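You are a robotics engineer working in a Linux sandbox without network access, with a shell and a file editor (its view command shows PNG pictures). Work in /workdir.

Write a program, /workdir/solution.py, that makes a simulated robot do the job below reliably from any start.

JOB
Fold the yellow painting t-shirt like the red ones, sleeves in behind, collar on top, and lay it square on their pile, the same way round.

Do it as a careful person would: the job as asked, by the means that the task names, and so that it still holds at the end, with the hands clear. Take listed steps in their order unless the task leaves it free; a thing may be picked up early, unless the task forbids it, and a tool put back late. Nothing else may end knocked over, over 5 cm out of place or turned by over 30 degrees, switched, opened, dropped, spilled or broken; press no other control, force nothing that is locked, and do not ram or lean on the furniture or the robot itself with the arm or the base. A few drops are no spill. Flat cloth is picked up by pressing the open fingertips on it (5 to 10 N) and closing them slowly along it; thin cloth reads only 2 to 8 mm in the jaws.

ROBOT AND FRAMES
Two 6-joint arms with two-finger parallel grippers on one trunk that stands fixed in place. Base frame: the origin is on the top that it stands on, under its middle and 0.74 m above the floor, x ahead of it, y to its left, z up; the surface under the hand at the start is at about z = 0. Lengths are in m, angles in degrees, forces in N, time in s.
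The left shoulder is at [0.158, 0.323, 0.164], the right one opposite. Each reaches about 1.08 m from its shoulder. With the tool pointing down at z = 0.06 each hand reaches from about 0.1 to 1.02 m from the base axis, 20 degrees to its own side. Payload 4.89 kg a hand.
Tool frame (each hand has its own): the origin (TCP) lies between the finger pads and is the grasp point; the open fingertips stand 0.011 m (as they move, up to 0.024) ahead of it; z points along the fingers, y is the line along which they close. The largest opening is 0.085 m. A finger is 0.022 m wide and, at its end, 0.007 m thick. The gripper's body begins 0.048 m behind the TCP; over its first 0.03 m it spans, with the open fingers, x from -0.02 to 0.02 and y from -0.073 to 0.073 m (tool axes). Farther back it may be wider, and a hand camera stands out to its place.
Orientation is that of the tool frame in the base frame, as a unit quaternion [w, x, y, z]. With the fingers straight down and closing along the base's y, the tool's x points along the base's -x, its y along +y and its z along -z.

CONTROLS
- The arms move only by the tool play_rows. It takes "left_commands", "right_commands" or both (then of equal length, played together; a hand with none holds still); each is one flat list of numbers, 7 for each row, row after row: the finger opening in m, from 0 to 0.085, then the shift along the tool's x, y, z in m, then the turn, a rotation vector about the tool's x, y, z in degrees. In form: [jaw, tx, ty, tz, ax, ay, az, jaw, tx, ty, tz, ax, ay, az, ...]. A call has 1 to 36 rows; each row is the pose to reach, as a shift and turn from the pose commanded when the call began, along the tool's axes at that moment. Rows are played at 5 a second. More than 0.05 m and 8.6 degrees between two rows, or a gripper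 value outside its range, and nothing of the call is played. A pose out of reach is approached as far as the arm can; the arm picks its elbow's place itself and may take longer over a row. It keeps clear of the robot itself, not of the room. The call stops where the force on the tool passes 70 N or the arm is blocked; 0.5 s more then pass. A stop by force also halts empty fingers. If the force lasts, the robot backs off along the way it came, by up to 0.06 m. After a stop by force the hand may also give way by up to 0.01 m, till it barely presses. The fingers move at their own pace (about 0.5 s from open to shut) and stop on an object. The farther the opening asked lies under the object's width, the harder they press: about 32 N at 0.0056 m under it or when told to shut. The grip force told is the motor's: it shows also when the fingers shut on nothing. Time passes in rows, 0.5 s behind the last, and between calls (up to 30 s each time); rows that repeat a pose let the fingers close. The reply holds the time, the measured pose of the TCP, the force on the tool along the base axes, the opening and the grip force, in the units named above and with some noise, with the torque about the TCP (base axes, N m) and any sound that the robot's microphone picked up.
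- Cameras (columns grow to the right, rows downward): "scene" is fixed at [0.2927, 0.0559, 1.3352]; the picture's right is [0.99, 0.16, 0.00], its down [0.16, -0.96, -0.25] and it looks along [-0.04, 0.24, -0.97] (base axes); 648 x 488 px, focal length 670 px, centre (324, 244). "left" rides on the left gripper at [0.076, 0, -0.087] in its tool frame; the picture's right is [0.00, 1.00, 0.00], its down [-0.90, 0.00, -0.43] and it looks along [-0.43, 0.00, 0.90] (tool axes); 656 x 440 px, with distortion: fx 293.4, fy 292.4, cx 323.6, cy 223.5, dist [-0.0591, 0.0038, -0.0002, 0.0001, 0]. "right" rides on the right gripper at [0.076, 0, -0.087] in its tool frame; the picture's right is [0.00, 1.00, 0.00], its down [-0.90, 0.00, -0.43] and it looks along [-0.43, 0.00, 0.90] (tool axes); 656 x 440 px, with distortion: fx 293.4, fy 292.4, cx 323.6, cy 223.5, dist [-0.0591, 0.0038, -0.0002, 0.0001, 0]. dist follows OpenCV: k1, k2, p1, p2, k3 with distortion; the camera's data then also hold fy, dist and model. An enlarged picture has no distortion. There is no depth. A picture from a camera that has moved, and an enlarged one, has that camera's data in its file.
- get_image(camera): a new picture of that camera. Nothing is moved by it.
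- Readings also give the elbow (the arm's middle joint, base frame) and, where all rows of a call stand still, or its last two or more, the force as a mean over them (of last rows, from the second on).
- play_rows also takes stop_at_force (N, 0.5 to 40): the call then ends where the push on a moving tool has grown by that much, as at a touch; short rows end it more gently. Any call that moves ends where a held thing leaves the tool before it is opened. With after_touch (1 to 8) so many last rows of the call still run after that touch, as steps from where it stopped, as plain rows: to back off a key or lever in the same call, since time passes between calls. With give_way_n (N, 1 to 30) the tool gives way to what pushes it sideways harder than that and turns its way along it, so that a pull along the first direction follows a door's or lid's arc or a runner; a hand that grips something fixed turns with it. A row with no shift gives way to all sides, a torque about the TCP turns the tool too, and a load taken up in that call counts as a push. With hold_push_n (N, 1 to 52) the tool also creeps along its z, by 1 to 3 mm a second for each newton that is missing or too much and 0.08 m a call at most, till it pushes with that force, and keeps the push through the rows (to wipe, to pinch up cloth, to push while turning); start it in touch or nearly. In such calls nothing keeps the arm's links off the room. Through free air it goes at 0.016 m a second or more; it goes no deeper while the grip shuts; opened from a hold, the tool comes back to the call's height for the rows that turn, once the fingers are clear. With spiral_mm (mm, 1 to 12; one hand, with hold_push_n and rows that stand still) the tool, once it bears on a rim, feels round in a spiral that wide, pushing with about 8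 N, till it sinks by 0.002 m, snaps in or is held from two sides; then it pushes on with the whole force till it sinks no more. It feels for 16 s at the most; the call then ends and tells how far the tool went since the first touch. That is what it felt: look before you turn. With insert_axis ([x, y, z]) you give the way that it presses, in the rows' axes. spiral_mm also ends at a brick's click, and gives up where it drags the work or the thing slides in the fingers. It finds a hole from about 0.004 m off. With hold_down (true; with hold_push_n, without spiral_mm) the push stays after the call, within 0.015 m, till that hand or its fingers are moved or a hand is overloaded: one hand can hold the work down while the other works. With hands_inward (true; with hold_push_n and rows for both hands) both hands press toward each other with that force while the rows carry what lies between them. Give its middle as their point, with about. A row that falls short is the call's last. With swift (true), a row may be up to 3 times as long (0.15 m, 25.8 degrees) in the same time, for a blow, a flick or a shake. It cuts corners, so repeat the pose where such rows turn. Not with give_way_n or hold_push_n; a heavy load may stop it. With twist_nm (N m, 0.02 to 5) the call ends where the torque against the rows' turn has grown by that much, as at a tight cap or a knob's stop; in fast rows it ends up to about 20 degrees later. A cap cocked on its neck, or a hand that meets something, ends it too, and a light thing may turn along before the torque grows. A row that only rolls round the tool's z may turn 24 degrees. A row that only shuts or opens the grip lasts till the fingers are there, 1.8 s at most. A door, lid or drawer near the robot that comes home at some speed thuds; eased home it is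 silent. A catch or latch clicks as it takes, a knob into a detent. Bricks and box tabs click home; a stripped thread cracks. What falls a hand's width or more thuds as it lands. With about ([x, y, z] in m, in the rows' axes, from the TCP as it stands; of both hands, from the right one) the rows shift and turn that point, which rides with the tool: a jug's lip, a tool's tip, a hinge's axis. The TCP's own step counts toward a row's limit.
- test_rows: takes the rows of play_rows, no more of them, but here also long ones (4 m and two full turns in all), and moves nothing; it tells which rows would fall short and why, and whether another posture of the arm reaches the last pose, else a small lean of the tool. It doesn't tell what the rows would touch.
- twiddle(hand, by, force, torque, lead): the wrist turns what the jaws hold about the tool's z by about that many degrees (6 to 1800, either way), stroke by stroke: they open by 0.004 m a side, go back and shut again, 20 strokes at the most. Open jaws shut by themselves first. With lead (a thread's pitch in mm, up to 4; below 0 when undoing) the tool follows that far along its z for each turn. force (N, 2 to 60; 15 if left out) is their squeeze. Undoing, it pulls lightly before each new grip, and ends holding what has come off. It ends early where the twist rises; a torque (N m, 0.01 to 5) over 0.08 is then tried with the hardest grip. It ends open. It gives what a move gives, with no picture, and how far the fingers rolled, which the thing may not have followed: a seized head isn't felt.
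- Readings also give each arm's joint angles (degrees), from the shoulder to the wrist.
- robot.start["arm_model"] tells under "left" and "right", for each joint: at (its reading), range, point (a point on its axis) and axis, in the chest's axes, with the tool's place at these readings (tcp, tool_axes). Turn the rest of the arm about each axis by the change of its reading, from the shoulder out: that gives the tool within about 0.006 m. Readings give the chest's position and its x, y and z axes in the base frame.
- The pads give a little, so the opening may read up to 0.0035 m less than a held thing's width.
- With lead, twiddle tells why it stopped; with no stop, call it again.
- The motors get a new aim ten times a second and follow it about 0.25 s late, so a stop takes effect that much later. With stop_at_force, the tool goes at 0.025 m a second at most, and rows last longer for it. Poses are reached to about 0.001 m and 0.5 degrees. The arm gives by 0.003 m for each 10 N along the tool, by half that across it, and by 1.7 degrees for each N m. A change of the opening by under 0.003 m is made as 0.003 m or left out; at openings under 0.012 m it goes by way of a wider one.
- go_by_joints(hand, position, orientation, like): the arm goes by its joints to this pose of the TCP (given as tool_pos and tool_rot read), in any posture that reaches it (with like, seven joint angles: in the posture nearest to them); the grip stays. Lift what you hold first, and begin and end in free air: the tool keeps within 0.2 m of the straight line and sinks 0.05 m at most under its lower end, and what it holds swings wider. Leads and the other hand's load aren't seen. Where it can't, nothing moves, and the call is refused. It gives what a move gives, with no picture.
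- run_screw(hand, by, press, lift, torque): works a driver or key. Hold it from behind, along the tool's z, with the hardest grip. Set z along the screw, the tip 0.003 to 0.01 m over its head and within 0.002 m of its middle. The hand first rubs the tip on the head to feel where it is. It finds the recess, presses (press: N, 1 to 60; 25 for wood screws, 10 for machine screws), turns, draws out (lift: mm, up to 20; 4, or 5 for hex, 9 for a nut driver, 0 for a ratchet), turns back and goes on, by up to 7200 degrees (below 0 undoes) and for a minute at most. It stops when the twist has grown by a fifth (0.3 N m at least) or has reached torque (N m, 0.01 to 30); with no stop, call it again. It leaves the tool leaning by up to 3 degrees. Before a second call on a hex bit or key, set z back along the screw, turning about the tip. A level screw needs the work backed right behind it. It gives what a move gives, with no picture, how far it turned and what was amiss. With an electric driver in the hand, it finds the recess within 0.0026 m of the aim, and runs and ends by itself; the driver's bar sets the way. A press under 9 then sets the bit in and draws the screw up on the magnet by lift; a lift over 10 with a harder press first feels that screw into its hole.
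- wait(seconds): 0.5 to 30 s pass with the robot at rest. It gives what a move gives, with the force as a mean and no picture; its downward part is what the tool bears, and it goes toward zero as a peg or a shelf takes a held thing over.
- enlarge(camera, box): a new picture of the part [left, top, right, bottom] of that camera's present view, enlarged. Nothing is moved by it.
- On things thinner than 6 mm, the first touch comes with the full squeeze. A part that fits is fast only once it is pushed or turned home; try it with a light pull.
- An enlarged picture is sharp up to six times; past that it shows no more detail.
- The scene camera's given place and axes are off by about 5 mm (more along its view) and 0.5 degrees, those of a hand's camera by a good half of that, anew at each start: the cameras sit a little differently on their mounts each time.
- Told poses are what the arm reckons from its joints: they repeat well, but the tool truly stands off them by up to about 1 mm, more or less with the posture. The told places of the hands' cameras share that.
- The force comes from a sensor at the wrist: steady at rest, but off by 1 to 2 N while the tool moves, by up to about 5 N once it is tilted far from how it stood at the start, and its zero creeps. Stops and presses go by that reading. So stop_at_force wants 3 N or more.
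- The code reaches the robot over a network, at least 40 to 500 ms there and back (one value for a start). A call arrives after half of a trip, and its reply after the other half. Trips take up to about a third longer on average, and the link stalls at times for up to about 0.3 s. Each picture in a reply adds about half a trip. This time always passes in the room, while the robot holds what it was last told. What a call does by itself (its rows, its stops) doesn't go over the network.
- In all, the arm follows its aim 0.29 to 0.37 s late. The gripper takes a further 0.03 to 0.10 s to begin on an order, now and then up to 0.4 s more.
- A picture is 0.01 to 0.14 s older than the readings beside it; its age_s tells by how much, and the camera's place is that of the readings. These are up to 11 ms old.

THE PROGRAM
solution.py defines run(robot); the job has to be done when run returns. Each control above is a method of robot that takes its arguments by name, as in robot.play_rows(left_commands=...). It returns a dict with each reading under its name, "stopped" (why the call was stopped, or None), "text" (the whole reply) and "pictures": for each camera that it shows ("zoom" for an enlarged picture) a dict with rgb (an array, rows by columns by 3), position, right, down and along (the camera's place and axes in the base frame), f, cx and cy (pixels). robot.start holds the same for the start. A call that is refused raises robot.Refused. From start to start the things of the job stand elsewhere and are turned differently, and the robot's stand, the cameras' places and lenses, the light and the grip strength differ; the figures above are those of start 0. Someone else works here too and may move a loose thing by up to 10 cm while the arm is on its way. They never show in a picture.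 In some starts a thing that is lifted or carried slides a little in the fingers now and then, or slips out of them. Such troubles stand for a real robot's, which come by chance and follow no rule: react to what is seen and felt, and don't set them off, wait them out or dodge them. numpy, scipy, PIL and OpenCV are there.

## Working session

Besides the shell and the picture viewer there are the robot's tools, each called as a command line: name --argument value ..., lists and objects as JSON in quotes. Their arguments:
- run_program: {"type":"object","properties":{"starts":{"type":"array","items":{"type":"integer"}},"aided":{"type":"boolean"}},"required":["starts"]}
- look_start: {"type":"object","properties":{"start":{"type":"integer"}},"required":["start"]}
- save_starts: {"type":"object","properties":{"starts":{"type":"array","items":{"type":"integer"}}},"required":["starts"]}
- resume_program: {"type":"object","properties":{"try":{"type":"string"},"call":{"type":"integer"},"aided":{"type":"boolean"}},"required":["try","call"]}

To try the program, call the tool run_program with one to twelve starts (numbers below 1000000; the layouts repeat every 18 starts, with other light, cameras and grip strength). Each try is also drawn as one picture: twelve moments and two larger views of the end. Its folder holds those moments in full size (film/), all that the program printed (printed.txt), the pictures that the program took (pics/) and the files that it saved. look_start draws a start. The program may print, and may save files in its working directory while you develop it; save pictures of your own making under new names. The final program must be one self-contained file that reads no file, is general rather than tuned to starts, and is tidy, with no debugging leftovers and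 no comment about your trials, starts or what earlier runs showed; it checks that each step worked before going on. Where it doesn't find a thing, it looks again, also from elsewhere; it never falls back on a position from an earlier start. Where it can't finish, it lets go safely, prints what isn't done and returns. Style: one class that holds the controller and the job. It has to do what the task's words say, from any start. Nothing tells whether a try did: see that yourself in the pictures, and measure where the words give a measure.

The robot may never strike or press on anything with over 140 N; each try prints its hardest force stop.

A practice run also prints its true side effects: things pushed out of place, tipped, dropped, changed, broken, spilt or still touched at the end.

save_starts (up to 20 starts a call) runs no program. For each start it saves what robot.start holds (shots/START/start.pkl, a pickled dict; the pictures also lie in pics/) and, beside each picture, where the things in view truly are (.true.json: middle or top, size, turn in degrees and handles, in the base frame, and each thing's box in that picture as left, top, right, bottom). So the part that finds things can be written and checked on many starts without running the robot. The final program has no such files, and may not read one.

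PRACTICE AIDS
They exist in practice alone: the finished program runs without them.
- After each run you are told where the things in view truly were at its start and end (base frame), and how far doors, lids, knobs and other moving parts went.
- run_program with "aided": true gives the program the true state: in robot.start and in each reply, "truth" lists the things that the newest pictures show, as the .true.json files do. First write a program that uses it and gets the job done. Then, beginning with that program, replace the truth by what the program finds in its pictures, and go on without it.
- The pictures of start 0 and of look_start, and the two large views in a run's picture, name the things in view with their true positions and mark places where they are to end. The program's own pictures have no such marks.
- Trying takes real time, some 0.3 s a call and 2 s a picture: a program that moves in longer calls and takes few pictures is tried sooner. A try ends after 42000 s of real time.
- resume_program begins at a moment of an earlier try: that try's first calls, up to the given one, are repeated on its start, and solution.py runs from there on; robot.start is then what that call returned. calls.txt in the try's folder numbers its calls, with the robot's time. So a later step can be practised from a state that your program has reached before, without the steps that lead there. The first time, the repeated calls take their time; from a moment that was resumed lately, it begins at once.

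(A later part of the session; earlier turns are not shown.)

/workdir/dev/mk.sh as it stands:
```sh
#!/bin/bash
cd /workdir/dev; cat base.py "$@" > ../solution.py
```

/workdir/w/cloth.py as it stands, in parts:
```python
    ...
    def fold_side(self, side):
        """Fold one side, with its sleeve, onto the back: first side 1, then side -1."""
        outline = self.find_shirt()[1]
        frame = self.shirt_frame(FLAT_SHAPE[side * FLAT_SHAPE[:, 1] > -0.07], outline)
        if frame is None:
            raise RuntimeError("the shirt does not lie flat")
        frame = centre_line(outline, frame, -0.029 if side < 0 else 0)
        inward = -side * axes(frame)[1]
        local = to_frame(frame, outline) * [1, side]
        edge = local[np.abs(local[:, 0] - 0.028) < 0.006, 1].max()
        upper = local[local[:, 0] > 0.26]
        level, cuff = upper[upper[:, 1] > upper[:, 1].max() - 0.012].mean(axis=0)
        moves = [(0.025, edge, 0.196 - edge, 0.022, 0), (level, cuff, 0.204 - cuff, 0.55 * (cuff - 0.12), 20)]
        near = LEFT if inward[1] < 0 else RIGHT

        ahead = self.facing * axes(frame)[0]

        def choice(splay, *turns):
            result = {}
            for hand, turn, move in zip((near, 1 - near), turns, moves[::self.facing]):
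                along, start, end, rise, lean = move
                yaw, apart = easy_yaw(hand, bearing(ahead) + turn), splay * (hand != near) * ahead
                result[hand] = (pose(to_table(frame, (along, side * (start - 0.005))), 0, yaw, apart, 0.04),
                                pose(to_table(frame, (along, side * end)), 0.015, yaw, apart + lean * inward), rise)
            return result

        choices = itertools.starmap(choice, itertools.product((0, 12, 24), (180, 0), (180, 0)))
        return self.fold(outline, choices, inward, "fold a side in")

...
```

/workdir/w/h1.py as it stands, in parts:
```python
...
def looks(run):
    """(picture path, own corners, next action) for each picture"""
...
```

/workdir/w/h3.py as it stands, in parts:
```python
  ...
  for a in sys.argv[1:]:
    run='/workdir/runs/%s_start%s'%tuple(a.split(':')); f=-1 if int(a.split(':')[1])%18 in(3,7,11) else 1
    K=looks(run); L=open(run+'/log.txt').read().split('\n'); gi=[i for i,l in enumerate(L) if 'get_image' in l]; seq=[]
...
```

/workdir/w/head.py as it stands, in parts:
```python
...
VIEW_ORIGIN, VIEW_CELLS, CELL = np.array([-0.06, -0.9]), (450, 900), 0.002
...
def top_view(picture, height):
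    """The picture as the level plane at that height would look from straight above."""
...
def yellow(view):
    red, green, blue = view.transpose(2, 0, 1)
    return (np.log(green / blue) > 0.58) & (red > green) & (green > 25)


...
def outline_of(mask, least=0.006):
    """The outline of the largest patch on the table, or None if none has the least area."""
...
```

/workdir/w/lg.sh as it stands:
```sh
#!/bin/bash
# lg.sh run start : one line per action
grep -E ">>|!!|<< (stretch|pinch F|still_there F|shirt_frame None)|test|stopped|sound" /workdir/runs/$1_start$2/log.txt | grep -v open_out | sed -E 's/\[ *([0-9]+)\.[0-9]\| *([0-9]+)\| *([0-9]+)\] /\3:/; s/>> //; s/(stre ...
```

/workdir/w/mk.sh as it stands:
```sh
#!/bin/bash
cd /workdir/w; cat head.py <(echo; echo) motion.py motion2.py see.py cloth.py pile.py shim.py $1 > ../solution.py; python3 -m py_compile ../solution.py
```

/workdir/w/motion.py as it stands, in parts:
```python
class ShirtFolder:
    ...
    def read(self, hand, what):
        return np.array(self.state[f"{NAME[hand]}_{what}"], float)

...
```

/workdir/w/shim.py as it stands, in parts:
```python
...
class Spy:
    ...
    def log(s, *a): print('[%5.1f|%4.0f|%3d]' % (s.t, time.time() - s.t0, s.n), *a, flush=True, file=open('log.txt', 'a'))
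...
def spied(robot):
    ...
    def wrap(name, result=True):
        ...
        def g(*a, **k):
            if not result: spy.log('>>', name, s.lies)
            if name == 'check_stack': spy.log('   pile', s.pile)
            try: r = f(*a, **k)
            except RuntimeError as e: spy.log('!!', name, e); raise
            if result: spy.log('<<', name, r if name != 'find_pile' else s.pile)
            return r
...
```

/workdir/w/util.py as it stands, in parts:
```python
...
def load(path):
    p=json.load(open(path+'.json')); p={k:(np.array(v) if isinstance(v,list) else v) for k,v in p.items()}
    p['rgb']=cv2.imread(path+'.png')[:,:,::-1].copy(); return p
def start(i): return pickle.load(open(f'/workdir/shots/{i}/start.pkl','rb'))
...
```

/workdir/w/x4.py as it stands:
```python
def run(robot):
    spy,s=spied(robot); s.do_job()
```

run_program --starts '[18,19,38,41,71,61]' --aided true

```text
start 18: the program ran to its end; ended at 525 s after 229 calls; force stops 0; side effects: none; picture: runs/023_start18/film.png
truly, at the start (base frame, m): painting t-shirt middle [0.231, 0.147, 0.026], its own corners (two of the hem, then the upper outer ends) [[0.212, 0.146, 0.001], [0.266, 0.107, 0.001], [0.301, 0.082, 0.005], [0.141, 0.188, 0.001]], the middle of its top edge [0.277, 0.042, 0.001], 24% lying open; teal box left front ear middle [0.47, 0.622, 0.002], turned to -0.0 degrees (shut 90.0, open 0.0); teal box wall top middle [0.492, 0.745, 0.002], turned to -0.0 degrees (shut 90.0, open 0.0); teal box inner wall middle [0.517, 0.745, 0.002], turned to 0.0 degrees (shut 90.0, open 0.0); teal box left side middle [0.382, 0.622, 0.002], turned to 0.0 degrees (shut 90.0, open 0.0); teal box front wall middle [0.467, 0.745, 0.002], turned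 to -0.0 degrees (shut 90.0, open 0.0); teal box middle [0.382, 0.745, 0.002], turned 90.0 degrees; teal box left back ear middle [0.297, 0.622, 0.002], turned to 0.0 degrees (shut 90.0, open 0.0); teal box back wall middle [0.296, 0.745, 0.002], turned to -0.0 degrees (shut 90.0, open 0.0); folded red t-shirt middle [0.31, 0.433, 0.031], turned 85.0 degrees; teal box right front ear middle [0.47, 0.868, 0.002], turned to -0.0 degrees (shut 90.0, open 0.0); teal box right side middle [0.382, 0.868, 0.002], turned to 0.0 degrees (shut 90.0, open 0.0); folded red t-shirt middle [0.3, 0.435, 0.01], turned 83.0 degrees; teal box left lid wing middle [0.213, 0.632, 0.002], turned to 0.0 degrees (shut 90.0, open 0.0); teal box lid middle [0.215, 0.745, 0.002], turned to -0.0 degrees (shut 90.0, open 0.0); teal box right back ear middle [0.297, 0.868, 0.002], turned to 0.0 degrees (shut 90.0, open 0.0)
truly, at the end (base frame, m): painting t-shirt middle [0.341, 0.009, 0.006], its own corners (two of the hem, then the upper outer ends) [[0.173, -0.153, 0.019], [0.167, 0.153, 0.012], [0.433, 0.233, 0.001], [0.486, -0.19, 0.012]], the middle of its top edge [0.537, 0.018, 0.002], 85% lying open; folded red t-shirt middle [0.31, 0.433, 0.031], turned 85.0 degrees; folded red t-shirt middle [0.3, 0.435, 0.01], turned 83.0 degrees; teal box left side middle [0.382, 0.622, 0.002], turned to 0.0 degrees (shut 90.0, open 0.0); teal box left front ear middle [0.47, 0.622, 0.002], turned to -0.0 degrees (shut 90.0, open 0.0); teal box left back ear middle [0.297, 0.622, 0.002], turned to 0.0 degrees (shut 90.0, open 0.0); teal box left lid wing middle [0.213, 0.632, 0.002], turned to 0.0 degrees (shut 90.0, open 0.0); teal box middle [0.382, 0.745, 0.002], turned 90.0 degrees; teal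 box front wall middle [0.467, 0.745, 0.002], turned to -0.0 degrees (shut 90.0, open 0.0); teal box wall top middle [0.492, 0.745, 0.002], turned to -0.0 degrees (shut 90.0, open 0.0); teal box inner wall middle [0.517, 0.745, 0.002], turned to 0.0 degrees (shut 90.0, open 0.0); teal box back wall middle [0.296, 0.745, 0.002], turned to -0.0 degrees (shut 90.0, open 0.0); teal box lid middle [0.215, 0.745, 0.002], turned to -0.0 degrees (shut 90.0, open 0.0)
truly, parts that move: teal box left front ear turns from 90 (shut) to 0 (open) degrees: -0 at the start, -0 to -0 on the way, -0 at the end; teal box wall top turns from 90 (shut) to 0 (open) degrees: -0 at the start, -0 to -0 on the way, -0 at the end; teal box inner wall turns from 90 (shut) to 0 (open) degrees: 0 at the start, 0 to 0 on the way, 0 at the end; teal box left side turns from 90 (shut) to 0 (open) degrees: 0 at the start, 0 to 0 on the way, 0 at the end; teal box front wall turns from 90 (shut) to 0 (open) degrees: -0 at the start, -0 to -0 on the way, -0 at the end; teal box left back ear turns from 90 (shut) to 0 (open) degrees: 0 at the start, 0 to 0 on the way, 0 at the end; teal box back wall turns from 90 (shut) to 0 (open) degrees: -0 at the start, -0 to -0 on the way, -0 at the end; teal box right front ear turns from 90 (shut) to 0 (open) degrees: -0 at the start, -0 to -0 on the way, -0 at the end
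Starting over: the sides are not folded in straight.
Not done: the yellow shirt does not lie folded on the pile.

start 19: the program ran to its end; ended at 432 s after 213 calls; force stops 0; side effects: none; picture: runs/023_start19/film.png
truly, at the start (base frame, m): painting t-shirt middle [0.223, 0.215, 0.026], its own corners (two of the hem, then the upper outer ends) [[0.209, 0.227, 0.001], [0.222, 0.161, 0.001], [0.231, 0.12, 0.005], [0.185, 0.306, 0.001]], the middle of its top edge [0.186, 0.106, 0.001], 24% lying open; folded red t-shirt middle [0.325, 0.494, 0.031], turned 61.0 degrees; folded red t-shirt middle [0.316, 0.491, 0.01], turned 58.0 degrees; teal box left front ear middle [0.42, 0.672, 0.002], turned to -0.0 degrees (shut 90.0, open 0.0); teal box left side middle [0.332, 0.672, 0.002], turned to 0.0 degrees (shut 90.0, open 0.0); teal box left back ear middle [0.247, 0.672, 0.002], turned to 0.0 degrees (shut 90.0, open 0.0); teal box front wall middle [0.418, 0.795, 0.002], turned to -0.0 degrees (shut 90.0, open 0.0); teal box wall top middle [0.443, 0.795, 0.002], turned to -0.0 degrees (shut 90.0, open 0.0); teal box inner wall middle [0.467, 0.795, 0.002], turned to 0.0 degrees (shut 90.0, open 0.0); teal box middle [0.332, 0.795, 0.002], turned 90.0 degrees; teal box back wall middle [0.246, 0.795, 0.002], turned to -0.0 degrees (shut 90.0, open 0.0)
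truly, at the end (base frame, m): painting t-shirt middle [0.334, -0.015, 0.008], its own corners (two of the hem, then the upper outer ends) [[0.395, -0.066, 0.002], [0.53, 0.159, 0.008], [0.225, 0.178, 0.015], [0.227, -0.075, 0.001]], the middle of its top edge [0.276, -0.072, 0.016], 59% lying open; folded red t-shirt middle [0.325, 0.494, 0.031], turned 61.0 degrees; folded red t-shirt middle [0.316, 0.491, 0.01], turned 58.0 degrees
truly, parts that move: teal box left front ear turns from 90 (shut) to 0 (open) degrees: -0 at the start, -0 to -0 on the way, -0 at the end; teal box left side turns from 90 (shut) to 0 (open) degrees: 0 at the start, 0 to 0 on the way, 0 at the end; teal box left back ear turns from 90 (shut) to 0 (open) degrees: 0 at the start, 0 to 0 on the way, 0 at the end; teal box front wall turns from 90 (shut) to 0 (open) degrees: -0 at the start, -0 to -0 on the way, -0 at the end; teal box wall top turns from 90 (shut) to 0 (open) degrees: -0 at the start, -0 to -0 on the way, -0 at the end; teal box inner wall turns from 90 (shut) to 0 (open) degrees: 0 at the start, 0 to 0 on the way, 0 at the end; teal box back wall turns from 90 (shut) to 0 (open) degrees: -0 at the start, -0 to -0 on the way, -0 at the end; teal box left lid wing turns from 90 (shut) to 0 (open) degrees: 0 at the start, 0 to 0 on the way, 0 at the end
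Starting over: the arms find no way to fold a side in.
Starting over: the sides are not folded in straight.
Not done: the yellow shirt does not lie folded on the pile.

start 38: the program ran to its end; ended at 569 s after 279 calls; force stops 0; side effects: none; picture: runs/023_start38/film.png
truly, at the start (base frame, m): painting t-shirt middle [0.33, 0.189, 0.026], its own corners (two of the hem, then the upper outer ends) [[0.316, 0.202, 0.001], [0.325, 0.135, 0.001], [0.33, 0.094, 0.005], [0.298, 0.282, 0.001]], the middle of its top edge [0.285, 0.083, 0.001], 24% lying open; teal box left front ear middle [0.47, 0.672, 0.002], turned to -0.0 degrees (shut 90.0, open 0.0); folded red t-shirt middle [0.321, 0.476, 0.031], turned 113.0 degrees; teal box left side middle [0.382, 0.672, 0.002], turned to 0.0 degrees (shut 90.0, open 0.0); folded red t-shirt middle [0.314, 0.469, 0.01], turned 111.0 degrees; teal box left back ear middle [0.297, 0.672, 0.002], turned to 0.0 degrees (shut 90.0, open 0.0); teal box front wall middle [0.468, 0.795, 0.002], turned to -0.0 degrees (shut 90.0, open 0.0); teal box wall top middle [0.493, 0.795, 0.002], turned to -0.0 degrees (shut 90.0, open 0.0); teal box inner wall middle [0.517, 0.795, 0.002], turned to 0.0 degrees (shut 90.0, open 0.0); teal box middle [0.382, 0.795, 0.002], turned 90.0 degrees; teal box left lid wing middle [0.213, 0.682, 0.002], turned to 0.0 degrees (shut 90.0, open 0.0); teal box back wall middle [0.296, 0.795, 0.002], turned to -0.0 degrees (shut 90.0, open 0.0); teal box lid middle [0.216, 0.795, 0.002], turned to -0.0 degrees (shut 90.0, open 0.0); teal box right front ear middle [0.47, 0.918, 0.002], turned to -0.0 degrees (shut 90.0, open 0.0)
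truly, at the end (base frame, m): painting t-shirt middle [0.315, 0.001, 0.011], its own corners (two of the hem, then the upper outer ends) [[0.213, 0.074, 0.005], [0.219, 0.07, 0.002], [0.201, -0.211, 0.015], [0.389, 0.099, 0.007]], the middle of its top edge [0.429, -0.135, 0.002], 56% lying open; folded red t-shirt middle [0.321, 0.476, 0.031], turned 113.0 degrees; folded red t-shirt middle [0.314, 0.469, 0.01], turned 111.0 degrees; teal box left side middle [0.382, 0.672, 0.002], turned to 0.0 degrees (shut 90.0, open 0.0); teal box left back ear middle [0.297, 0.672, 0.002], turned to 0.0 degrees (shut 90.0, open 0.0); teal box middle [0.382, 0.795, 0.002], turned 90.0 degrees
truly, parts that move: teal box left front ear turns from 90 (shut) to 0 (open) degrees: -0 at the start, -0 to -0 on the way, -0 at the end; teal box left side turns from 90 (shut) to 0 (open) degrees: 0 at the start, 0 to 0 on the way, 0 at the end; teal box left back ear turns from 90 (shut) to 0 (open) degrees: 0 at the start, 0 to 0 on the way, 0 at the end; teal box front wall turns from 90 (shut) to 0 (open) degrees: -0 at the start, -0 to -0 on the way, -0 at the end; teal box wall top turns from 90 (shut) to 0 (open) degrees: -0 at the start, -0 to -0 on the way, -0 at the end; teal box inner wall turns from 90 (shut) to 0 (open) degrees: 0 at the start, 0 to 0 on the way, 0 at the end; teal box left lid wing turns from 90 (shut) to 0 (open) degrees: 0 at the start, 0 to 0 on the way, 0 at the end; teal box back wall turns from 90 (shut) to 0 (open) degrees: -0 at the start, -0 to -0 on the way, -0 at the end
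Not done: the yellow shirt does not lie folded on the pile.

start 41: the program ran to its end; ended at 492 s after 233 calls; force stops 0; side effects: none; picture: runs/023_start41/film.png
truly, at the start (base frame, m): painting t-shirt middle [0.312, 0.192, 0.026], its own corners (two of the hem, then the upper outer ends) [[0.293, 0.194, 0.001], [0.34, 0.146, 0.001], [0.37, 0.117, 0.005], [0.23, 0.247, 0.001]], the middle of its top edge [0.341, 0.08, 0.001], 24% lying open; folded red t-shirt middle [0.292, 0.461, 0.031], turned 93.0 degrees; teal box left side middle [0.382, 0.672, 0.002], turned to 0.0 degrees (shut 90.0, open 0.0); teal box left front ear middle [0.47, 0.672, 0.002], turned to -0.0 degrees (shut 90.0, open 0.0); folded red t-shirt middle [0.282, 0.456, 0.01], turned 90.0 degrees; teal box left back ear middle [0.297, 0.672, 0.002], turned to 0.0 degrees (shut 90.0, open 0.0); teal box middle [0.382, 0.795, 0.002], turned 90.0 degrees; teal box front wall middle [0.468, 0.795, 0.002], turned to -0.0 degrees (shut 90.0, open 0.0); teal box wall top middle [0.493, 0.795, 0.002], turned to -0.0 degrees (shut 90.0, open 0.0); teal box left lid wing middle [0.213, 0.682, 0.002], turned to 0.0 degrees (shut 90.0, open 0.0); teal box inner wall middle [0.517, 0.795, 0.002], turned to 0.0 degrees (shut 90.0, open 0.0); teal box back wall middle [0.296, 0.795, 0.002], turned to -0.0 degrees (shut 90.0, open 0.0); teal box lid middle [0.216, 0.795, 0.002], turned to -0.0 degrees (shut 90.0, open 0.0)
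truly, at the end (base frame, m): painting t-shirt middle [0.274, -0.033, 0.01], its own corners (two of the hem, then the upper outer ends) [[0.484, -0.189, 0.009], [0.226, -0.175, 0.002], [0.277, 0.094, 0.002], [0.223, -0.179, 0.021]], the middle of its top edge [0.245, 0.081, 0.014], 44% lying open; folded red t-shirt middle [0.292, 0.461, 0.031], turned 93.0 degrees; folded red t-shirt middle [0.282, 0.456, 0.01], turned 90.0 degrees; teal box left side middle [0.382, 0.672, 0.002], turned to 0.0 degrees (shut 90.0, open 0.0); teal box left back ear middle [0.297, 0.672, 0.002], turned to 0.0 degrees (shut 90.0, open 0.0); teal box left lid wing middle [0.213, 0.682, 0.002], turned to 0.0 degrees (shut 90.0, open 0.0); teal box middle [0.382, 0.795, 0.002], turned 90.0 degrees; teal box inner wall middle [0.517, 0.795, 0.002], turned to 0.0 degrees (shut 90.0, open 0.0)
truly, parts that move: teal box left side turns from 90 (shut) to 0 (open) degrees: 0 at the start, 0 to 0 on the way, 0 at the end; teal box left front ear turns from 90 (shut) to 0 (open) degrees: -0 at the start, -0 to -0 on the way, -0 at the end; teal box left back ear turns from 90 (shut) to 0 (open) degrees: 0 at the start, 0 to 0 on the way, 0 at the end; teal box front wall turns from 90 (shut) to 0 (open) degrees: -0 at the start, -0 to -0 on the way, -0 at the end; teal box wall top turns from 90 (shut) to 0 (open) degrees: -0 at the start, -0 to -0 on the way, -0 at the end; teal box left lid wing turns from 90 (shut) to 0 (open) degrees: 0 at the start, 0 to 0 on the way, 0 at the end; teal box inner wall turns from 90 (shut) to 0 (open) degrees: 0 at the start, 0 to 0 on the way, 0 at the end; teal box back wall turns from 90 (shut) to 0 (open) degrees: -0 at the start, -0 to -0 on the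 way, -0 at the end
Starting over: the sides are not folded in straight.
Not done: the yellow shirt does not lie folded on the pile.

start 71: the program ran to its end; ended at 474 s after 221 calls; force stops 0; side effects: none; picture: runs/023_start71/film.png
truly, at the start (base frame, m): painting t-shirt middle [0.183, 0.163, 0.026], its own corners (two of the hem, then the upper outer ends) [[0.169, 0.176, 0.001], [0.178, 0.109, 0.001], [0.184, 0.068, 0.005], [0.15, 0.256, 0.001]], the middle of its top edge [0.139, 0.056, 0.001], 24% lying open; folded red t-shirt middle [0.352, 0.467, 0.031], turned 93.0 degrees; teal box left front ear middle [0.42, 0.622, 0.002], turned to -0.0 degrees (shut 90.0, open 0.0); teal box left side middle [0.332, 0.622, 0.002], turned to 0.0 degrees (shut 90.0, open 0.0); folded red t-shirt middle [0.34, 0.461, 0.01], turned 91.0 degrees; teal box left back ear middle [0.247, 0.622, 0.002], turned to 0.0 degrees (shut 90.0, open 0.0); teal box front wall middle [0.418, 0.745, 0.002], turned to -0.0 degrees (shut 90.0, open 0.0); teal box wall top middle [0.443, 0.745, 0.002], turned to -0.0 degrees (shut 90.0, open 0.0); teal box middle [0.332, 0.745, 0.002], turned 90.0 degrees; teal box inner wall middle [0.467, 0.745, 0.002], turned to 0.0 degrees (shut 90.0, open 0.0); teal box back wall middle [0.246, 0.745, 0.002], turned to -0.0 degrees (shut 90.0, open 0.0); teal box left lid wing middle [0.163, 0.632, 0.002], turned to 0.0 degrees (shut 90.0, open 0.0); teal box lid middle [0.166, 0.745, 0.002], turned to -0.0 degrees (shut 90.0, open 0.0); teal box right front ear middle [0.42, 0.868, 0.002], turned to -0.0 degrees (shut 90.0, open 0.0); teal box right side middle [0.332, 0.868, 0.002], turned to 0.0 degrees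 (shut 90.0, open 0.0); teal box right back ear middle [0.247, 0.868, 0.002], turned to 0.0 degrees (shut 90.0, open 0.0)
truly, at the end (base frame, m): painting t-shirt middle [0.252, 0.013, 0.016], its own corners (two of the hem, then the upper outer ends) [[0.299, 0.115, 0.005], [0.266, 0.139, 0.002], [0.195, 0.192, 0.008], [0.172, -0.125, 0.001]], the middle of its top edge [0.197, -0.059, 0.002], 37% lying open
truly, parts that move: teal box left front ear turns from 90 (shut) to 0 (open) degrees: -0 at the start, -0 to -0 on the way, -0 at the end; teal box left side turns from 90 (shut) to 0 (open) degrees: 0 at the start, 0 to 0 on the way, 0 at the end; teal box left back ear turns from 90 (shut) to 0 (open) degrees: 0 at the start, 0 to 0 on the way, 0 at the end; teal box front wall turns from 90 (shut) to 0 (open) degrees: -0 at the start, -0 to -0 on the way, -0 at the end; teal box wall top turns from 90 (shut) to 0 (open) degrees: -0 at the start, -0 to -0 on the way, -0 at the end; teal box inner wall turns from 90 (shut) to 0 (open) degrees: 0 at the start, 0 to 0 on the way, 0 at the end; teal box back wall turns from 90 (shut) to 0 (open) degrees: -0 at the start, -0 to -0 on the way, -0 at the end; teal box left lid wing turns from 90 (shut) to 0 (open) degrees: 0 at the start, 0 to 0 on the way, 0 at the end
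Starting over: the sides are not folded in straight.
Not done: the yellow shirt does not lie folded on the pile.

start 61: the program ran to its end; ended at 434 s after 228 calls; force stops 2, the hardest at 107 N; side effects: smock is still touched; picture: runs/023_start61/film.png
truly, at the start (base frame, m): painting t-shirt middle [0.275, -0.308, 0.026], its own corners (two of the hem, then the upper outer ends) [[0.293, -0.313, 0.001], [0.256, -0.258, 0.001], [0.233, -0.223, 0.005], [0.345, -0.378, 0.001]], the middle of its top edge [0.269, -0.193, 0.001], 24% lying open; folded red t-shirt middle [0.255, -0.633, 0.031], turned -67.0 degrees; folded red t-shirt middle [0.263, -0.626, 0.01], turned -69.0 degrees
truly, at the end (base frame, m): painting t-shirt middle [0.409, -0.281, 0.041], its own corners (two of the hem, then the upper outer ends) [[0.416, -0.411, 0.191], [0.314, -0.344, 0.004], [0.356, -0.238, 0.007], [0.559, -0.379, 0.002]], the middle of its top edge [0.451, -0.195, 0.006], 35% lying open; folded red t-shirt middle [0.255, -0.633, 0.031], turned -67.0 degrees; folded red t-shirt middle [0.263, -0.626, 0.01], turned -69.0 degrees
truly, parts that move: teal box left lid wing turns from 90 (shut) to 0 (open) degrees: 0 at the start, 0 to 0 on the way, 0 at the end; teal box lid turns from 90 (shut) to 0 (open) degrees: -0 at the start, -0 to -0 on the way, -0 at the end; teal box lid flap turns from 90 (shut) to 0 (open) degrees: 0 at the start, 0 to 0 on the way, 0 at the end; teal box left back ear turns from 90 (shut) to 0 (open) degrees: 0 at the start, 0 to 0 on the way, 0 at the end; teal box left side turns from 90 (shut) to 0 (open) degrees: 0 at the start, 0 to 0 on the way, 0 at the end; teal box back wall turns from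 90 (shut) to 0 (open) degrees: -0 at the start, -0 to -0 on the way, -0 at the end; teal box left front ear turns from 90 (shut) to 0 (open) degrees: -0 at the start, -0 to -0 on the way, -0 at the end
Starting over: the sides are not folded in straight.
Starting over: an arm did not get where it should (stopped in row 4 (right hand): the force on the tool passed its limit at 93 N (the readings are from after the stop); the commanded pose is now the measured one).
Starting over: an arm did not get where it should (stopped in row 5 (left hand): the force on the tool passed its limit at 107 N (the readings are from after the stop); the commanded pose is now the measured one).
Not done: the yellow shirt does not lie folded on the pile.
```

```bash
cd /workdir/w; for s in 18 19 38 41 71 61; do echo "== $s"; ./lg.sh 023 $s 50 | sed -E 's/[0-9]+:test[^;]*;//g'; done; python3 h3.py 023:18 023:19 023:41 023:71 023:61 | cut -c1-220
```

```text
== 18
7:trail;20:spread;30:stretch 0.413;35:spread;45:stretch 0.413;50:lay_by_hem;59:stretch 0.274;64:fold_side;83:fold_side;98:fold_up;101:shirt_frame None;101:!! fold_up the sides are not folded in straigh;101:put_down;105:trail askew;117:spread;128:stretch 0.432;133:spread;141:stretch 0.310;146:lay_by_hem;155:stretch 0.267;160:shirt_frame None;160:trail;172:spread;177:rows 4 l[0.435 0.127 0.025] F[0.1, 1.2, 1.6] w;185:stretch 0.46;190:spread;203:rows 4 l[0.43  0.012 0.025] F[0.5, 0.3, 1.4] w;208:stretch 0.355;213:lay_by_hem;222:stretch 0.269;227:return_pile;
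[525.2|6299|229] r
== 19
10:trail;22:spread;34:stretch 0.445;39:spread;49:stretch 0.413;54:lay_by_hem;63:stretch 0.284;68:fold_side;83:!! fold_side the arms find no way to fold a sid;83:put_down;87:trail askew;99:spread;111:stretch 0.46;116:spread;128:stretch 0.432;133:lay_by_hem;141:stretch 0.264;146:fold_side;157:fold_side;168:fold_up;171:shirt_frame None;171:!! fold_up the sides are not folded in straigh;171:put_down;175:trail askew;187:spread;196:stretch 0.389;201:spread;209:stretch 0.325;211:return_pile;
[431.9|5466|213] r
== 38
7:trail;18:spread;29:stretch 0.432;34:spread;53:stretch 0.432;58:lay_by_hem;67:stretch 0.267;72:shirt_frame None;72:trail;84:spread;96:stretch 0.46;101:spread;122:stretch 0.432;127:lay_by_hem;136:stretch 0.275;141:shirt_frame None;141:trail;153:spread;166:stretch 0.46;171:spread;191:stretch 0.432;196:trail;208:spread;218:stretch 0.394;223:spread;232:stretch 0.380;237:trail;249:spread;259:stretch 0.402;264:spread;275:stretch 0.389;277:return_pile;
[568.7|7229|279] r
== 41
7:trail;18:spread;29:stretch 0.413;34:spread;44:stretch 0.413;49:lay_by_hem;58:stretch 0.282;63:fold_side;78:fold_side;89:fold_up;92:shirt_frame None;92:!! fold_up the sides are not folded in straight;92:put_down;96:trail askew;108:spread;120:stretch 0.445;125:spread;135:stretch 0.339;140:trail;152:spread;157:rows 4 l[0.355 0.08  0.03 ] F[0.8, -0.6, 4.4] ;162:stretch 0.363;167:trail;188:still_there False;191:trail;203:spread;216:stretch 0.46;221:spread;229:stretch 0.323;231:return_pile;
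[491.4|6167|233] r
== 71
10:trail;21:spread;34:stretch 0.445;39:spread;50:stretch 0.413;55:lay_by_hem;65:stretch 0.274;70:fold_side;81:fold_side;92:fold_up;95:shirt_frame None;95:!! fold_up the sides are not folded in straight;95:put_down;99:trail askew;111:spread;120:stretch 0.376;125:spread;134:stretch 0.343;139:trail;151:spread;156:rows 4 l[0.315 0.11  0.027] F[-0.5, 0.7, 3.2] ;162:stretch 0.413;167:spread;176:stretch 0.369;181:lay_by_hem;191:stretch 0.255;196:trail;208:spread;217:stretch 0.359;219:return_pile;
[474.3|5768|221] r
== 61
7:trail;18:spread;29:stretch 0.432;34:spread;45:stretch 0.432;50:lay_by_hem;58:stretch 0.284;63:fold_side;74:fold_side;94:fold_up;101:shirt_frame None;101:!! fold_up the sides are not folded in straigh;101:put_down;105:trail askew;117:spread;126:stretch 0.383;131:spread;144:stretch 0.383;149:trail;160:spread;170:stretch 0.395;175:spread;182:rows 6 l[0.39  0.019 0.027] F[-0.2, -0.8, 2.8];182:!! pinch an arm did not get where it should (s;182:!! spread an arm did not get where it should (;182:put_down;186:trail;199:spread;210:stretch 0.396;218:spread;225:rows 6 l[0.203 0.19  0.025] F[0.9, -1.6, 1.4] ;225:!! pinch an arm did not get where it should (s;225:!! spread an arm did not get where it should (;225:return_pile;227:rows 19 l[0.307 0.297 0.184] F[0.1, -1.4, -0.3;
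[434.4|5226|228] r
023:18 fold_side x 0.0 0.407 hem [0.154, -0.164] mid [0.16, -0.154] .3 [0.244, -0.219] .36 [0.151, -0.154] [[0.018, 0.135], [0.29, 0.228], [0.02, 0.038], [0.306, -0.015]]
023:18 fold_side x -0.009 0.405 hem [0.084, -0.156] mid [0.1, -0.15] .3 [0.106, -0.217] .36 [0.104, -0.148] []
023:18 fold_side x -0.009 0.404 hem [0.086, -0.156] mid [0.1, -0.152] .3 [0.106, -0.217] .36 [0.104, -0.146] [[0.303, -0.201], [0.033, -0.14], [0.264, -0.028], [0.044, -0.195]]
023:18 fold_up x -0.012 0.398 hem [0.04, -0.216] mid [0.08, -0.144] .3 [0.1, -0.116] .36 [0.1, -0.096] []
023:19 fold_side x -0.005 0.418 hem [0.158, -0.158] mid [0.153, -0.157] .3 [0.192, -0.234] .36 [0.2, -0.198] []
023:19 fold_side x -0.001 0.41 hem [0.169, -0.15] mid [0.181, -0.131] .3 [0.218, -0.17] .36 [0.15, -0.112] [[0.011, 0.154], [0.271, 0.208], [0.018, 0.051], [0.284, 0.038]]
023:19 fold_side x -0.008 0.408 hem [0.105, -0.142] mid [0.125, -0.125] .3 [0.134, -0.17] .36 [0.132, -0.108] [[0.317, -0.161], [0.042, -0.125], [0.28, -0.013], [0.052, -0.17]]
023:19 fold_up x -0.018 0.398 hem [0.063, -0.195] mid [0.109, -0.119] .3 [0.124, -0.088] .36 [0.12, -0.074] []
023:41 fold_side x -0.007 0.43 hem [0.16, -0.154] mid [0.162, -0.157] .3 [0.195, -0.227] .36 [0.195, -0.19] [[0.028, 0.144], [0.313, 0.184], [0.024, 0.048], [0.311, 0.008]]
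023:41 fold_side x -0.012 0.428 hem [0.094, -0.143] mid [0.107, -0.15] .3 [0.104, -0.231] .36 [0.102, -0.181] [[0.308, -0.214], [0.028, -0.13], [0.28, -0.017], [0.035, -0.177]]
023:41 fold_up x -0.021 0.416 hem [0.05, -0.19] mid [0.087, -0.135] .3 [0.098, -0.116] .36 [0.103, -0.105] []
023:71 fold_side x -0.0 0.409 hem [0.155, -0.153] mid [0.154, -0.156] .3 [0.185, -0.225] .36 [0.187, -0.175] [[0.02, 0.143], [0.33, 0.179], [0.023, 0.034], [0.335, 0.016]]
023:71 fold_side x -0.008 0.407 hem [0.087, -0.141] mid [0.1, -0.148] .3 [0.105, -0.225] .36 [0.109, -0.169] [[0.31, -0.211], [0.032, -0.127], [0.274, -0.019], [0.045, -0.196]]
023:71 fold_up x -0.023 0.397 hem [0.021, -0.203] mid [0.086, -0.12] .3 [0.119, -0.089] .36 [0.127, -0.069] []
023:61 fold_side x 0.001 0.418 hem [0.161, -0.155] mid [0.157, -0.157] .3 [0.192, -0.208] .36 [0.173, -0.173] [[0.019, 0.147], [0.297, 0.18], [0.023, 0.03], [0.304, 0.015]]
023:61 fold_side x -0.015 0.414 hem [0.087, -0.145] mid [0.085, -0.153] .3 [0.088, -0.206] .36 [0.093, -0.167] [[0.296, -0.19], [0.027, -0.136], [0.268, -0.049], [0.041, -0.204]]
023:61 fold_up x -0.028 0.404 hem [0.019, -0.221] mid [0.061, -0.163] .3 [0.08, -0.13] .36 [0.093, -0.115] []
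```

View /tmp/m.png

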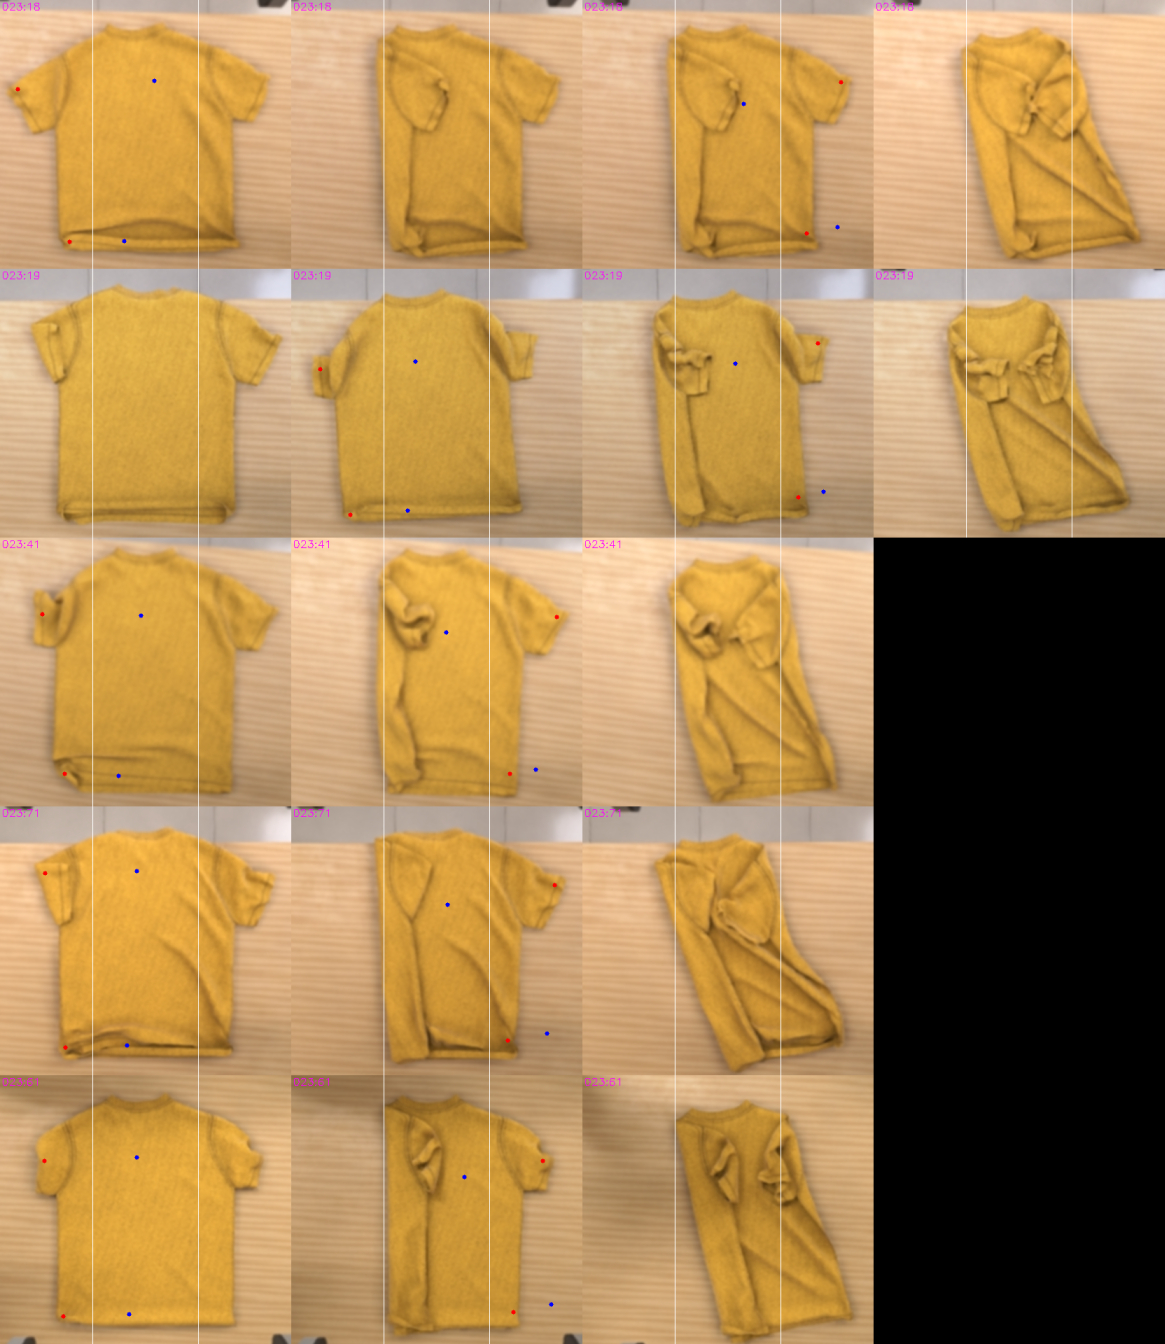

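```bash
cd /workdir/w && sed -i 's/centre_line(outline, frame, -0.029 if side < 0 else 0)/centre_line(outline, frame, 0.029 if side < 0 else 0)/' cloth.py; grep -B9 -A2 "!! pinch" ../runs/023_start61/log.txt | cut -c1-260; echo; grep -A16 -m1 ">> fold_side" ../runs/023_start19/log.txt | cut -c1-170; grep -h "test" ../runs/023_*/log.txt | sed -E 's/.*test //; s/[0-9]+(, [0-9]+)*/N/g' | cut -c1-90 | sort | uniq -c | sort -rn | head
```

```text
[329.8|3902|175]     own [[0.376, -0.012, 0.005], [0.268, -0.182, 0.01], [0.225, -0.211, 0.001], [0.203, 0.194, 0.015]] neck [0.303, 0.035, 0.002] open 0.4 top 0.043
[329.8|3902|175] >> spread spread
[335.9|3907|177] rows 24 l[0.39  0.02  0.103] F[0.1, -0.8, 0.3] w0.04 r[ 0.215 -0.195  0.104] F[-0.2, 0.1, 0.4] w0.04  
[335.9|3908|178] get_image left
[335.9|3908|178] << still_there True
[337.2|3908|179] rows 1 l[0.39  0.02  0.064] F[0.1, -0.6, -0.6] w0.04 r[ 0.216 -0.195  0.064] F[-0.1, -0.1, 0.7] w0.04  
[339.7|3934|180] rows 4 l[0.39  0.02  0.025] F[-0.7, 0.3, 7.5] w0.04 r[ 0.216 -0.195  0.023] F[0.2, -0.3, 0.6] w0.04  
[340.7|3956|181] rows 1 r[ 0.216 -0.195  0.022] F[-1.4, -2.3, 9.4] w0.04  
[342.9|4006|182] rows 6 l[0.39  0.019 0.027] F[-0.2, -0.8, 2.8] w0.0095 r[ 0.216 -0.195  0.024] F[-0.8, -1.1, 4.2] w0.0095 stopped in row 4 (right hand): the force on the tool passed its limit at 93 N (the readings are from after the stop); the commanded pose 
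[342.9|4006|182] !! pinch an arm did not get where it should (stopped in row 4 (right hand): the force on the tool passed its limit at 93 N (the readings are from after the stop); the commanded pose is now the measured one)
[342.9|4006|182] !! spread an arm did not get where it should (stopped in row 4 (right hand): the force on the tool passed its limit at 93 N (the readings are from after the stop); the commanded pose is now the measured one)
[342.9|4006|182] !! open_out an arm did not get where it should (stopped in row 4 (right hand): the force on the tool passed its limit at 93 N (the readings are from after the stop); the commanded pose is now the measured one)
--
[416.4|4995|218] get_image left
[416.4|4995|218] >> spread spread
[421.1|4998|220] rows 17 l[0.203 0.191 0.104] F[0.0, -0.7, 0.2] w0.0403 r[ 0.355 -0.016  0.104] F[0.2, 0.1, 0.4] w0.0403  
[421.1|4999|221] get_image left
[421.1|4999|221] << still_there True
[422.5|4999|222] rows 1 l[0.203 0.19  0.064] F[0.1, -0.9, 0.1] w0.0403 r[ 0.355 -0.015  0.064] F[0.2, -0.1, 0.0] w0.0403  
[425.0|5031|223] rows 4 l[0.203 0.19  0.023] F[0.1, -1.2, -0.1] w0.0403 r[ 0.355 -0.015  0.024] F[-0.6, -0.9, 6.4] w0.0403  
[426.0|5049|224] rows 1 l[0.203 0.19  0.022] F[-1.2, 1.1, 9.7] w0.0409  
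[428.7|5105|225] rows 6 l[0.203 0.19  0.025] F[0.9, -1.6, 1.4] w0.0049 r[ 0.356 -0.015  0.027] F[0.5, 0.3, 2.0] w0.0036 stopped in row 5 (left hand): the force on the tool passed its limit at 107 N (the readings are from after the stop); the commanded pose is 
[428.7|5105|225] !! pinch an arm did not get where it should (stopped in row 5 (left hand): the force on the tool passed its limit at 107 N (the readings are from after the stop); the commanded pose is now the measured one)
[428.7|5105|225] !! spread an arm did not get where it should (stopped in row 5 (left hand): the force on the tool passed its limit at 107 N (the readings are from after the stop); the commanded pose is now the measured one)
[428.7|5105|225] !! open_out an arm did not get where it should (stopped in row 5 (left hand): the force on the tool passed its limit at 107 N (the readings are from after the stop); the commanded pose is now the measured one)

[131.5|1638| 68] >> fold_side by the hem
[133.4|1639| 70] rows 2 l[ 0.385 -0.024  0.483] F[-0.2, 0.3, -1.0] w0.0847  
[133.4|1640| 71] get_image left
[133.4|1640| 71] << shirt_frame [ 0.121  0.002 -0.644]
[133.4|1640| 72] test left hand would fall short: row 4, 5, 6, 7, 8, 9, 10, 11, 12, 13, 14, 15, 16, 17, 18 (row 4: joint 6 at its end (1 is at the shoul
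[133.4|1641| 73] test left hand would fall short: row 4, 5, 6, 7, 8, 9, 10, 11, 12, 13, 14, 15, 16, 17, 18, 19, 20, 21 (row 4: joint 6 at its end (1 is 
[133.4|1641| 74] test left hand would fall short: row 4, 5, 6, 7, 8, 9, 10, 11, 12, 13, 14, 15, 16, 17, 18 (row 4: joint 6 at its end (1 is at the shoul
[133.4|1642| 75] test left hand would fall short: row 4, 5, 6, 7, 8, 9, 10, 11, 12, 13, 14, 15, 16, 17, 18, 19, 20, 21 (row 4: joint 6 at its end (1 is 
[133.4|1642| 76] test left hand would fall short: row 4, 5, 6, 7, 8, 9, 10, 11, 12, 13, 14, 15, 16, 17, 18 (row 4: joint 6 at its end (1 is at the shoul
[133.4|1642| 77] test left hand would fall short: row 4, 5, 6, 7, 8, 9, 10, 11, 12, 13, 14, 15, 16, 17, 18, 19, 20, 21 (row 4: joint 6 at its end (1 is 
[133.4|1643| 78] test left hand would fall short: row 4, 5, 6, 7, 8, 9, 10, 11, 12, 13, 14, 15, 16, 17, 18 (row 4: joint 6 at its end (1 is at the shoul
[133.4|1643| 79] test left hand would fall short: row 4, 5, 6, 7, 8, 9, 10, 11, 12, 13, 14, 15, 16, 17, 18, 19, 20, 21 (row 4: joint 6 at its end (1 is 
[133.4|1643| 80] test left hand would fall short: row 4, 5, 6, 7, 8, 9, 10, 11, 12, 13, 14, 15, 16, 17, 18 (row 4: joint 6 at its end (1 is at the shoul
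[133.4|1644| 81] test left hand would fall short: row 4, 5, 6, 7, 8, 9, 10, 11, 12, 13, 14, 15, 16, 17, 18, 19, 20, 21 (row 4: joint 6 at its end (1 is 
[133.4|1644| 82] test left hand would fall short: row 4, 5, 6, 7, 8, 9, 10, 11, 12, 13, 14, 15, 16, 17, 18 (row 4: joint 6 at its end (1 is at the shoul
[133.4|1645| 83] test left hand would fall short: row 4, 5, 6, 7, 8, 9, 10, 11, 12, 13, 14, 15, 16, 17, 18, 19, 20, 21 (row 4: joint 6 at its end (1 is 
[133.4|1645| 83] !! fold_side the arms find no way to fold a side in
     22 left hand would fall short: row N (row N: joint N at its end (N is at the shoulder); short
     18 right hand would fall short: row N (row N: the arm would meet the robot's body; short by N
     16 right hand would fall short: row N (row N: joint N at its end (N is at the shoulder); shor
     12 right hand would fall short: row N (row N: the arm would meet the other arm; short by N.N 
     11 left hand would fall short: row N (row N: the arm would meet the other arm; short by N.N m
      6 left hand would fall short: row N (row N: joint N at its end (N is at the shoul
      6 left hand would fall short: row N (row N: joint N at its end (N is 
```

```bash
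cd /workdir/w && cat > p1.py <<'E'
import re,glob,sys,collections,numpy as np
rx=re.compile(r'([lr])\[([-0-9. ]+)\] F\[([-0-9., ]+)\] w([0-9.]+)'); T=collections.defaultdict(list)
for f in sorted(sum((glob.glob('/workdir/runs/%s_*/log.txt'%r) for r in sys.argv[1:]),[])):
    L=open(f).read().split('\n')
    for i,l in enumerate(L):
        if '<< pinch' in l or '!! pinch' in l:
            j=max(k for k in range(i) if 'still_there' in L[k]); act=next(x for x in L[j::-1] if '>>' in x).split('>> ')[1].split()[0]
            R=[{m[0]:(float(m[1].split()[2]),float(m[2].split(',')[2]),float(m[3])) for m in rx.findall(x)} for x in L[j+1:i]]
            for h in R[-1]:
                s=[r[h] for r in R if h in r]; T[act].append((s[1][0],s[1][1],len(s)-3,s[-2][0],s[-2][1],*s[-1],'True' in l))
for k,v in T.items():
    v=np.array(v,float); low=(v[:,2]>0)&(v[:,1]<4); print(k,len(v),'ok',int(v[:,-1].sum()),'lowered',low.sum(),'raised',((v[:,2]>0)&~low).sum(),'touch z',np.percentile(v[:,0],[0,10,50,90,100]),'F',np.percentile(v[:,1],[0,10,50,90,100]).round(1),'endF',np.percentile(v[:,6],[0,10,50,90,100]).round(1),'w',np.percentile(v[:,7],[0,10,50,90,100]).round(4))
    print('   lowered:',' '.join('%.3f/%.0f>%.3f/%.0f>%.3f/%.0f/w%.0f'%(*r[[0,1,3,4,5,6]],1000*r[7]) for r in v[low][:14]))
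E
python3 p1.py 022 023
```

```text
trail 40 ok 40 lowered 2 raised 1 touch z [0.022 0.024 0.026 0.027 0.03 ] F [ 0.9  4.3  7.   9.4 10.7] endF [ 0.9  2.4  5.3  7.7 15.9] w [0.0024 0.003  0.0042 0.0065 0.0079]
   lowered: 0.030/2>0.029/7>0.030/1/w6 0.022/1>0.022/7>0.024/4/w4
spread 146 ok 142 lowered 19 raised 1 touch z [0.023 0.024 0.025 0.026 0.03 ] F [-1.1  2.3  6.2 10.  14.1] endF [-1.   2.5  4.   7.6 13.5] w [0.0023 0.0034 0.0043 0.0072 0.0259]
   lowered: 0.025/-1>0.025/9>0.026/-0/w26 0.025/0>0.025/10>0.027/2/w4 0.025/1>0.025/12>0.026/8/w4 0.024/2>0.023/8>0.025/4/w6 0.023/0>0.022/9>0.024/7/w3 0.025/2>0.024/7>0.026/4/w3 0.025/1>0.025/5>0.027/2/w4 0.025/2>0.025/12>0.026/4/w5 0.023/1>0.022/10>0.024/4/w4 0.025/2>0.025/12>0.027/9/w5 0.024/3>0.024/8>0.025/6/w7 0.028/1>0.026/7>0.027/4/w7 0.023/1>0.022/10>0.024/7/w4 0.023/1>0.022/9>0.024/4/w10
lay_by_hem 50 ok 50 lowered 2 raised 0 touch z [0.024 0.024 0.025 0.025 0.027] F [1.5 4.  5.6 7.3 8.7] endF [0.8 2.5 3.1 5.3 8.4] w [0.0031 0.0034 0.004  0.0053 0.0069]
   lowered: 0.025/2>0.024/7>0.026/6/w4 0.024/3>0.024/7>0.026/4/w4
fold_side 28 ok 28 lowered 2 raised 2 touch z [0.024 0.024 0.025 0.026 0.028] F [ 2.2  4.2  7.4 10.2 12.3] endF [ 2.2  3.1  5.6  8.7 11.5] w [0.0019 0.0027 0.0036 0.0043 0.0049]
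   lowered: 0.024/4>0.024/6>0.026/6/w3 0.024/2>0.024/6>0.026/4/w2
fold_up 4 ok 4 lowered 0 raised 0 touch z [0.026  0.026  0.0265 0.027  0.027 ] F [4.9 4.9 5.3 7.  7.6] endF [1.9 2.6 4.5 4.9 4.9] w [0.0032 0.0033 0.0036 0.0039 0.004 ]
   lowered: 
stack 4 ok 4 lowered 0 raised 0 touch z [0.027  0.027  0.0275 0.028  0.028 ] F [11.7 12.  12.9 13.4 13.5] endF [11.4 11.7 13.2 14.4 14.5] w [0.0059 0.0061 0.0072 0.0082 0.0084]
   lowered: 
```

```bash
cd /workdir/w && cat > sq.py <<'E'
# sq.py cols run:start[:from[:to]] ... : the looks of a run, labelled by next action
from h1 import *
ims=[]; cols=int(sys.argv[1]); R=125
for a in sys.argv[2:]:
    a=a.split(':'); K=[k for k in looks('/workdir/runs/%s_start%s'%(a[0],a[1])) if 'still_there' not in k[2] and 'find_pile' not in k[2] and 'scene' not in k[0] and k[2]]
    K=K[int(a[2]) if len(a)>2 else 0:int(a[3]) if len(a)>3 else None]
    for p,own,nxt in K:
        v=top_view(load(p),0.006); o=outline_of(yellow(v)); im=np.clip(v,0,255).astype(np.uint8)[:,:,::-1].copy(); px=lambda p:tuple(int(round(a)) for a in ((p-VIEW_ORIGIN)/CELL)[::-1])
        if o is None: continue
        for q,c in zip(own[:,:2],[(255,0,0),(255,0,0),(0,0,255),(0,0,255)]): cv2.circle(im,px(q),2,c,-1)
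        im=cv2.getRectSubPix(im,(2*R,2*R),px((o.min(0)+o.max(0))/2))[::-1,::-1].copy(); cv2.putText(im,'%s %s %s'%(a[1],p[-8:-5].strip('_') if 'left' in p else p[-9:-6],nxt[3:19]),(2,12),0,0.42,(255,0,255),1); ims.append(im)
    while len(ims)%cols: ims.append(0*ims[0])
im=np.vstack([np.hstack(ims[i:i+cols]) for i in range(0,len(ims),cols)]); s=min(1,1900/im.shape[1]); cv2.imwrite('/tmp/m.png',cv2.resize(im,None,fx=s,fy=s,interpolation=cv2.INTER_AREA))
E
./mk.sh x4.py; python3 sq.py 9 023:38:1:19 023:18:10:19 023:41:8:17 023:71:8:17 023:61:8:17
```

```text
(no output)
```

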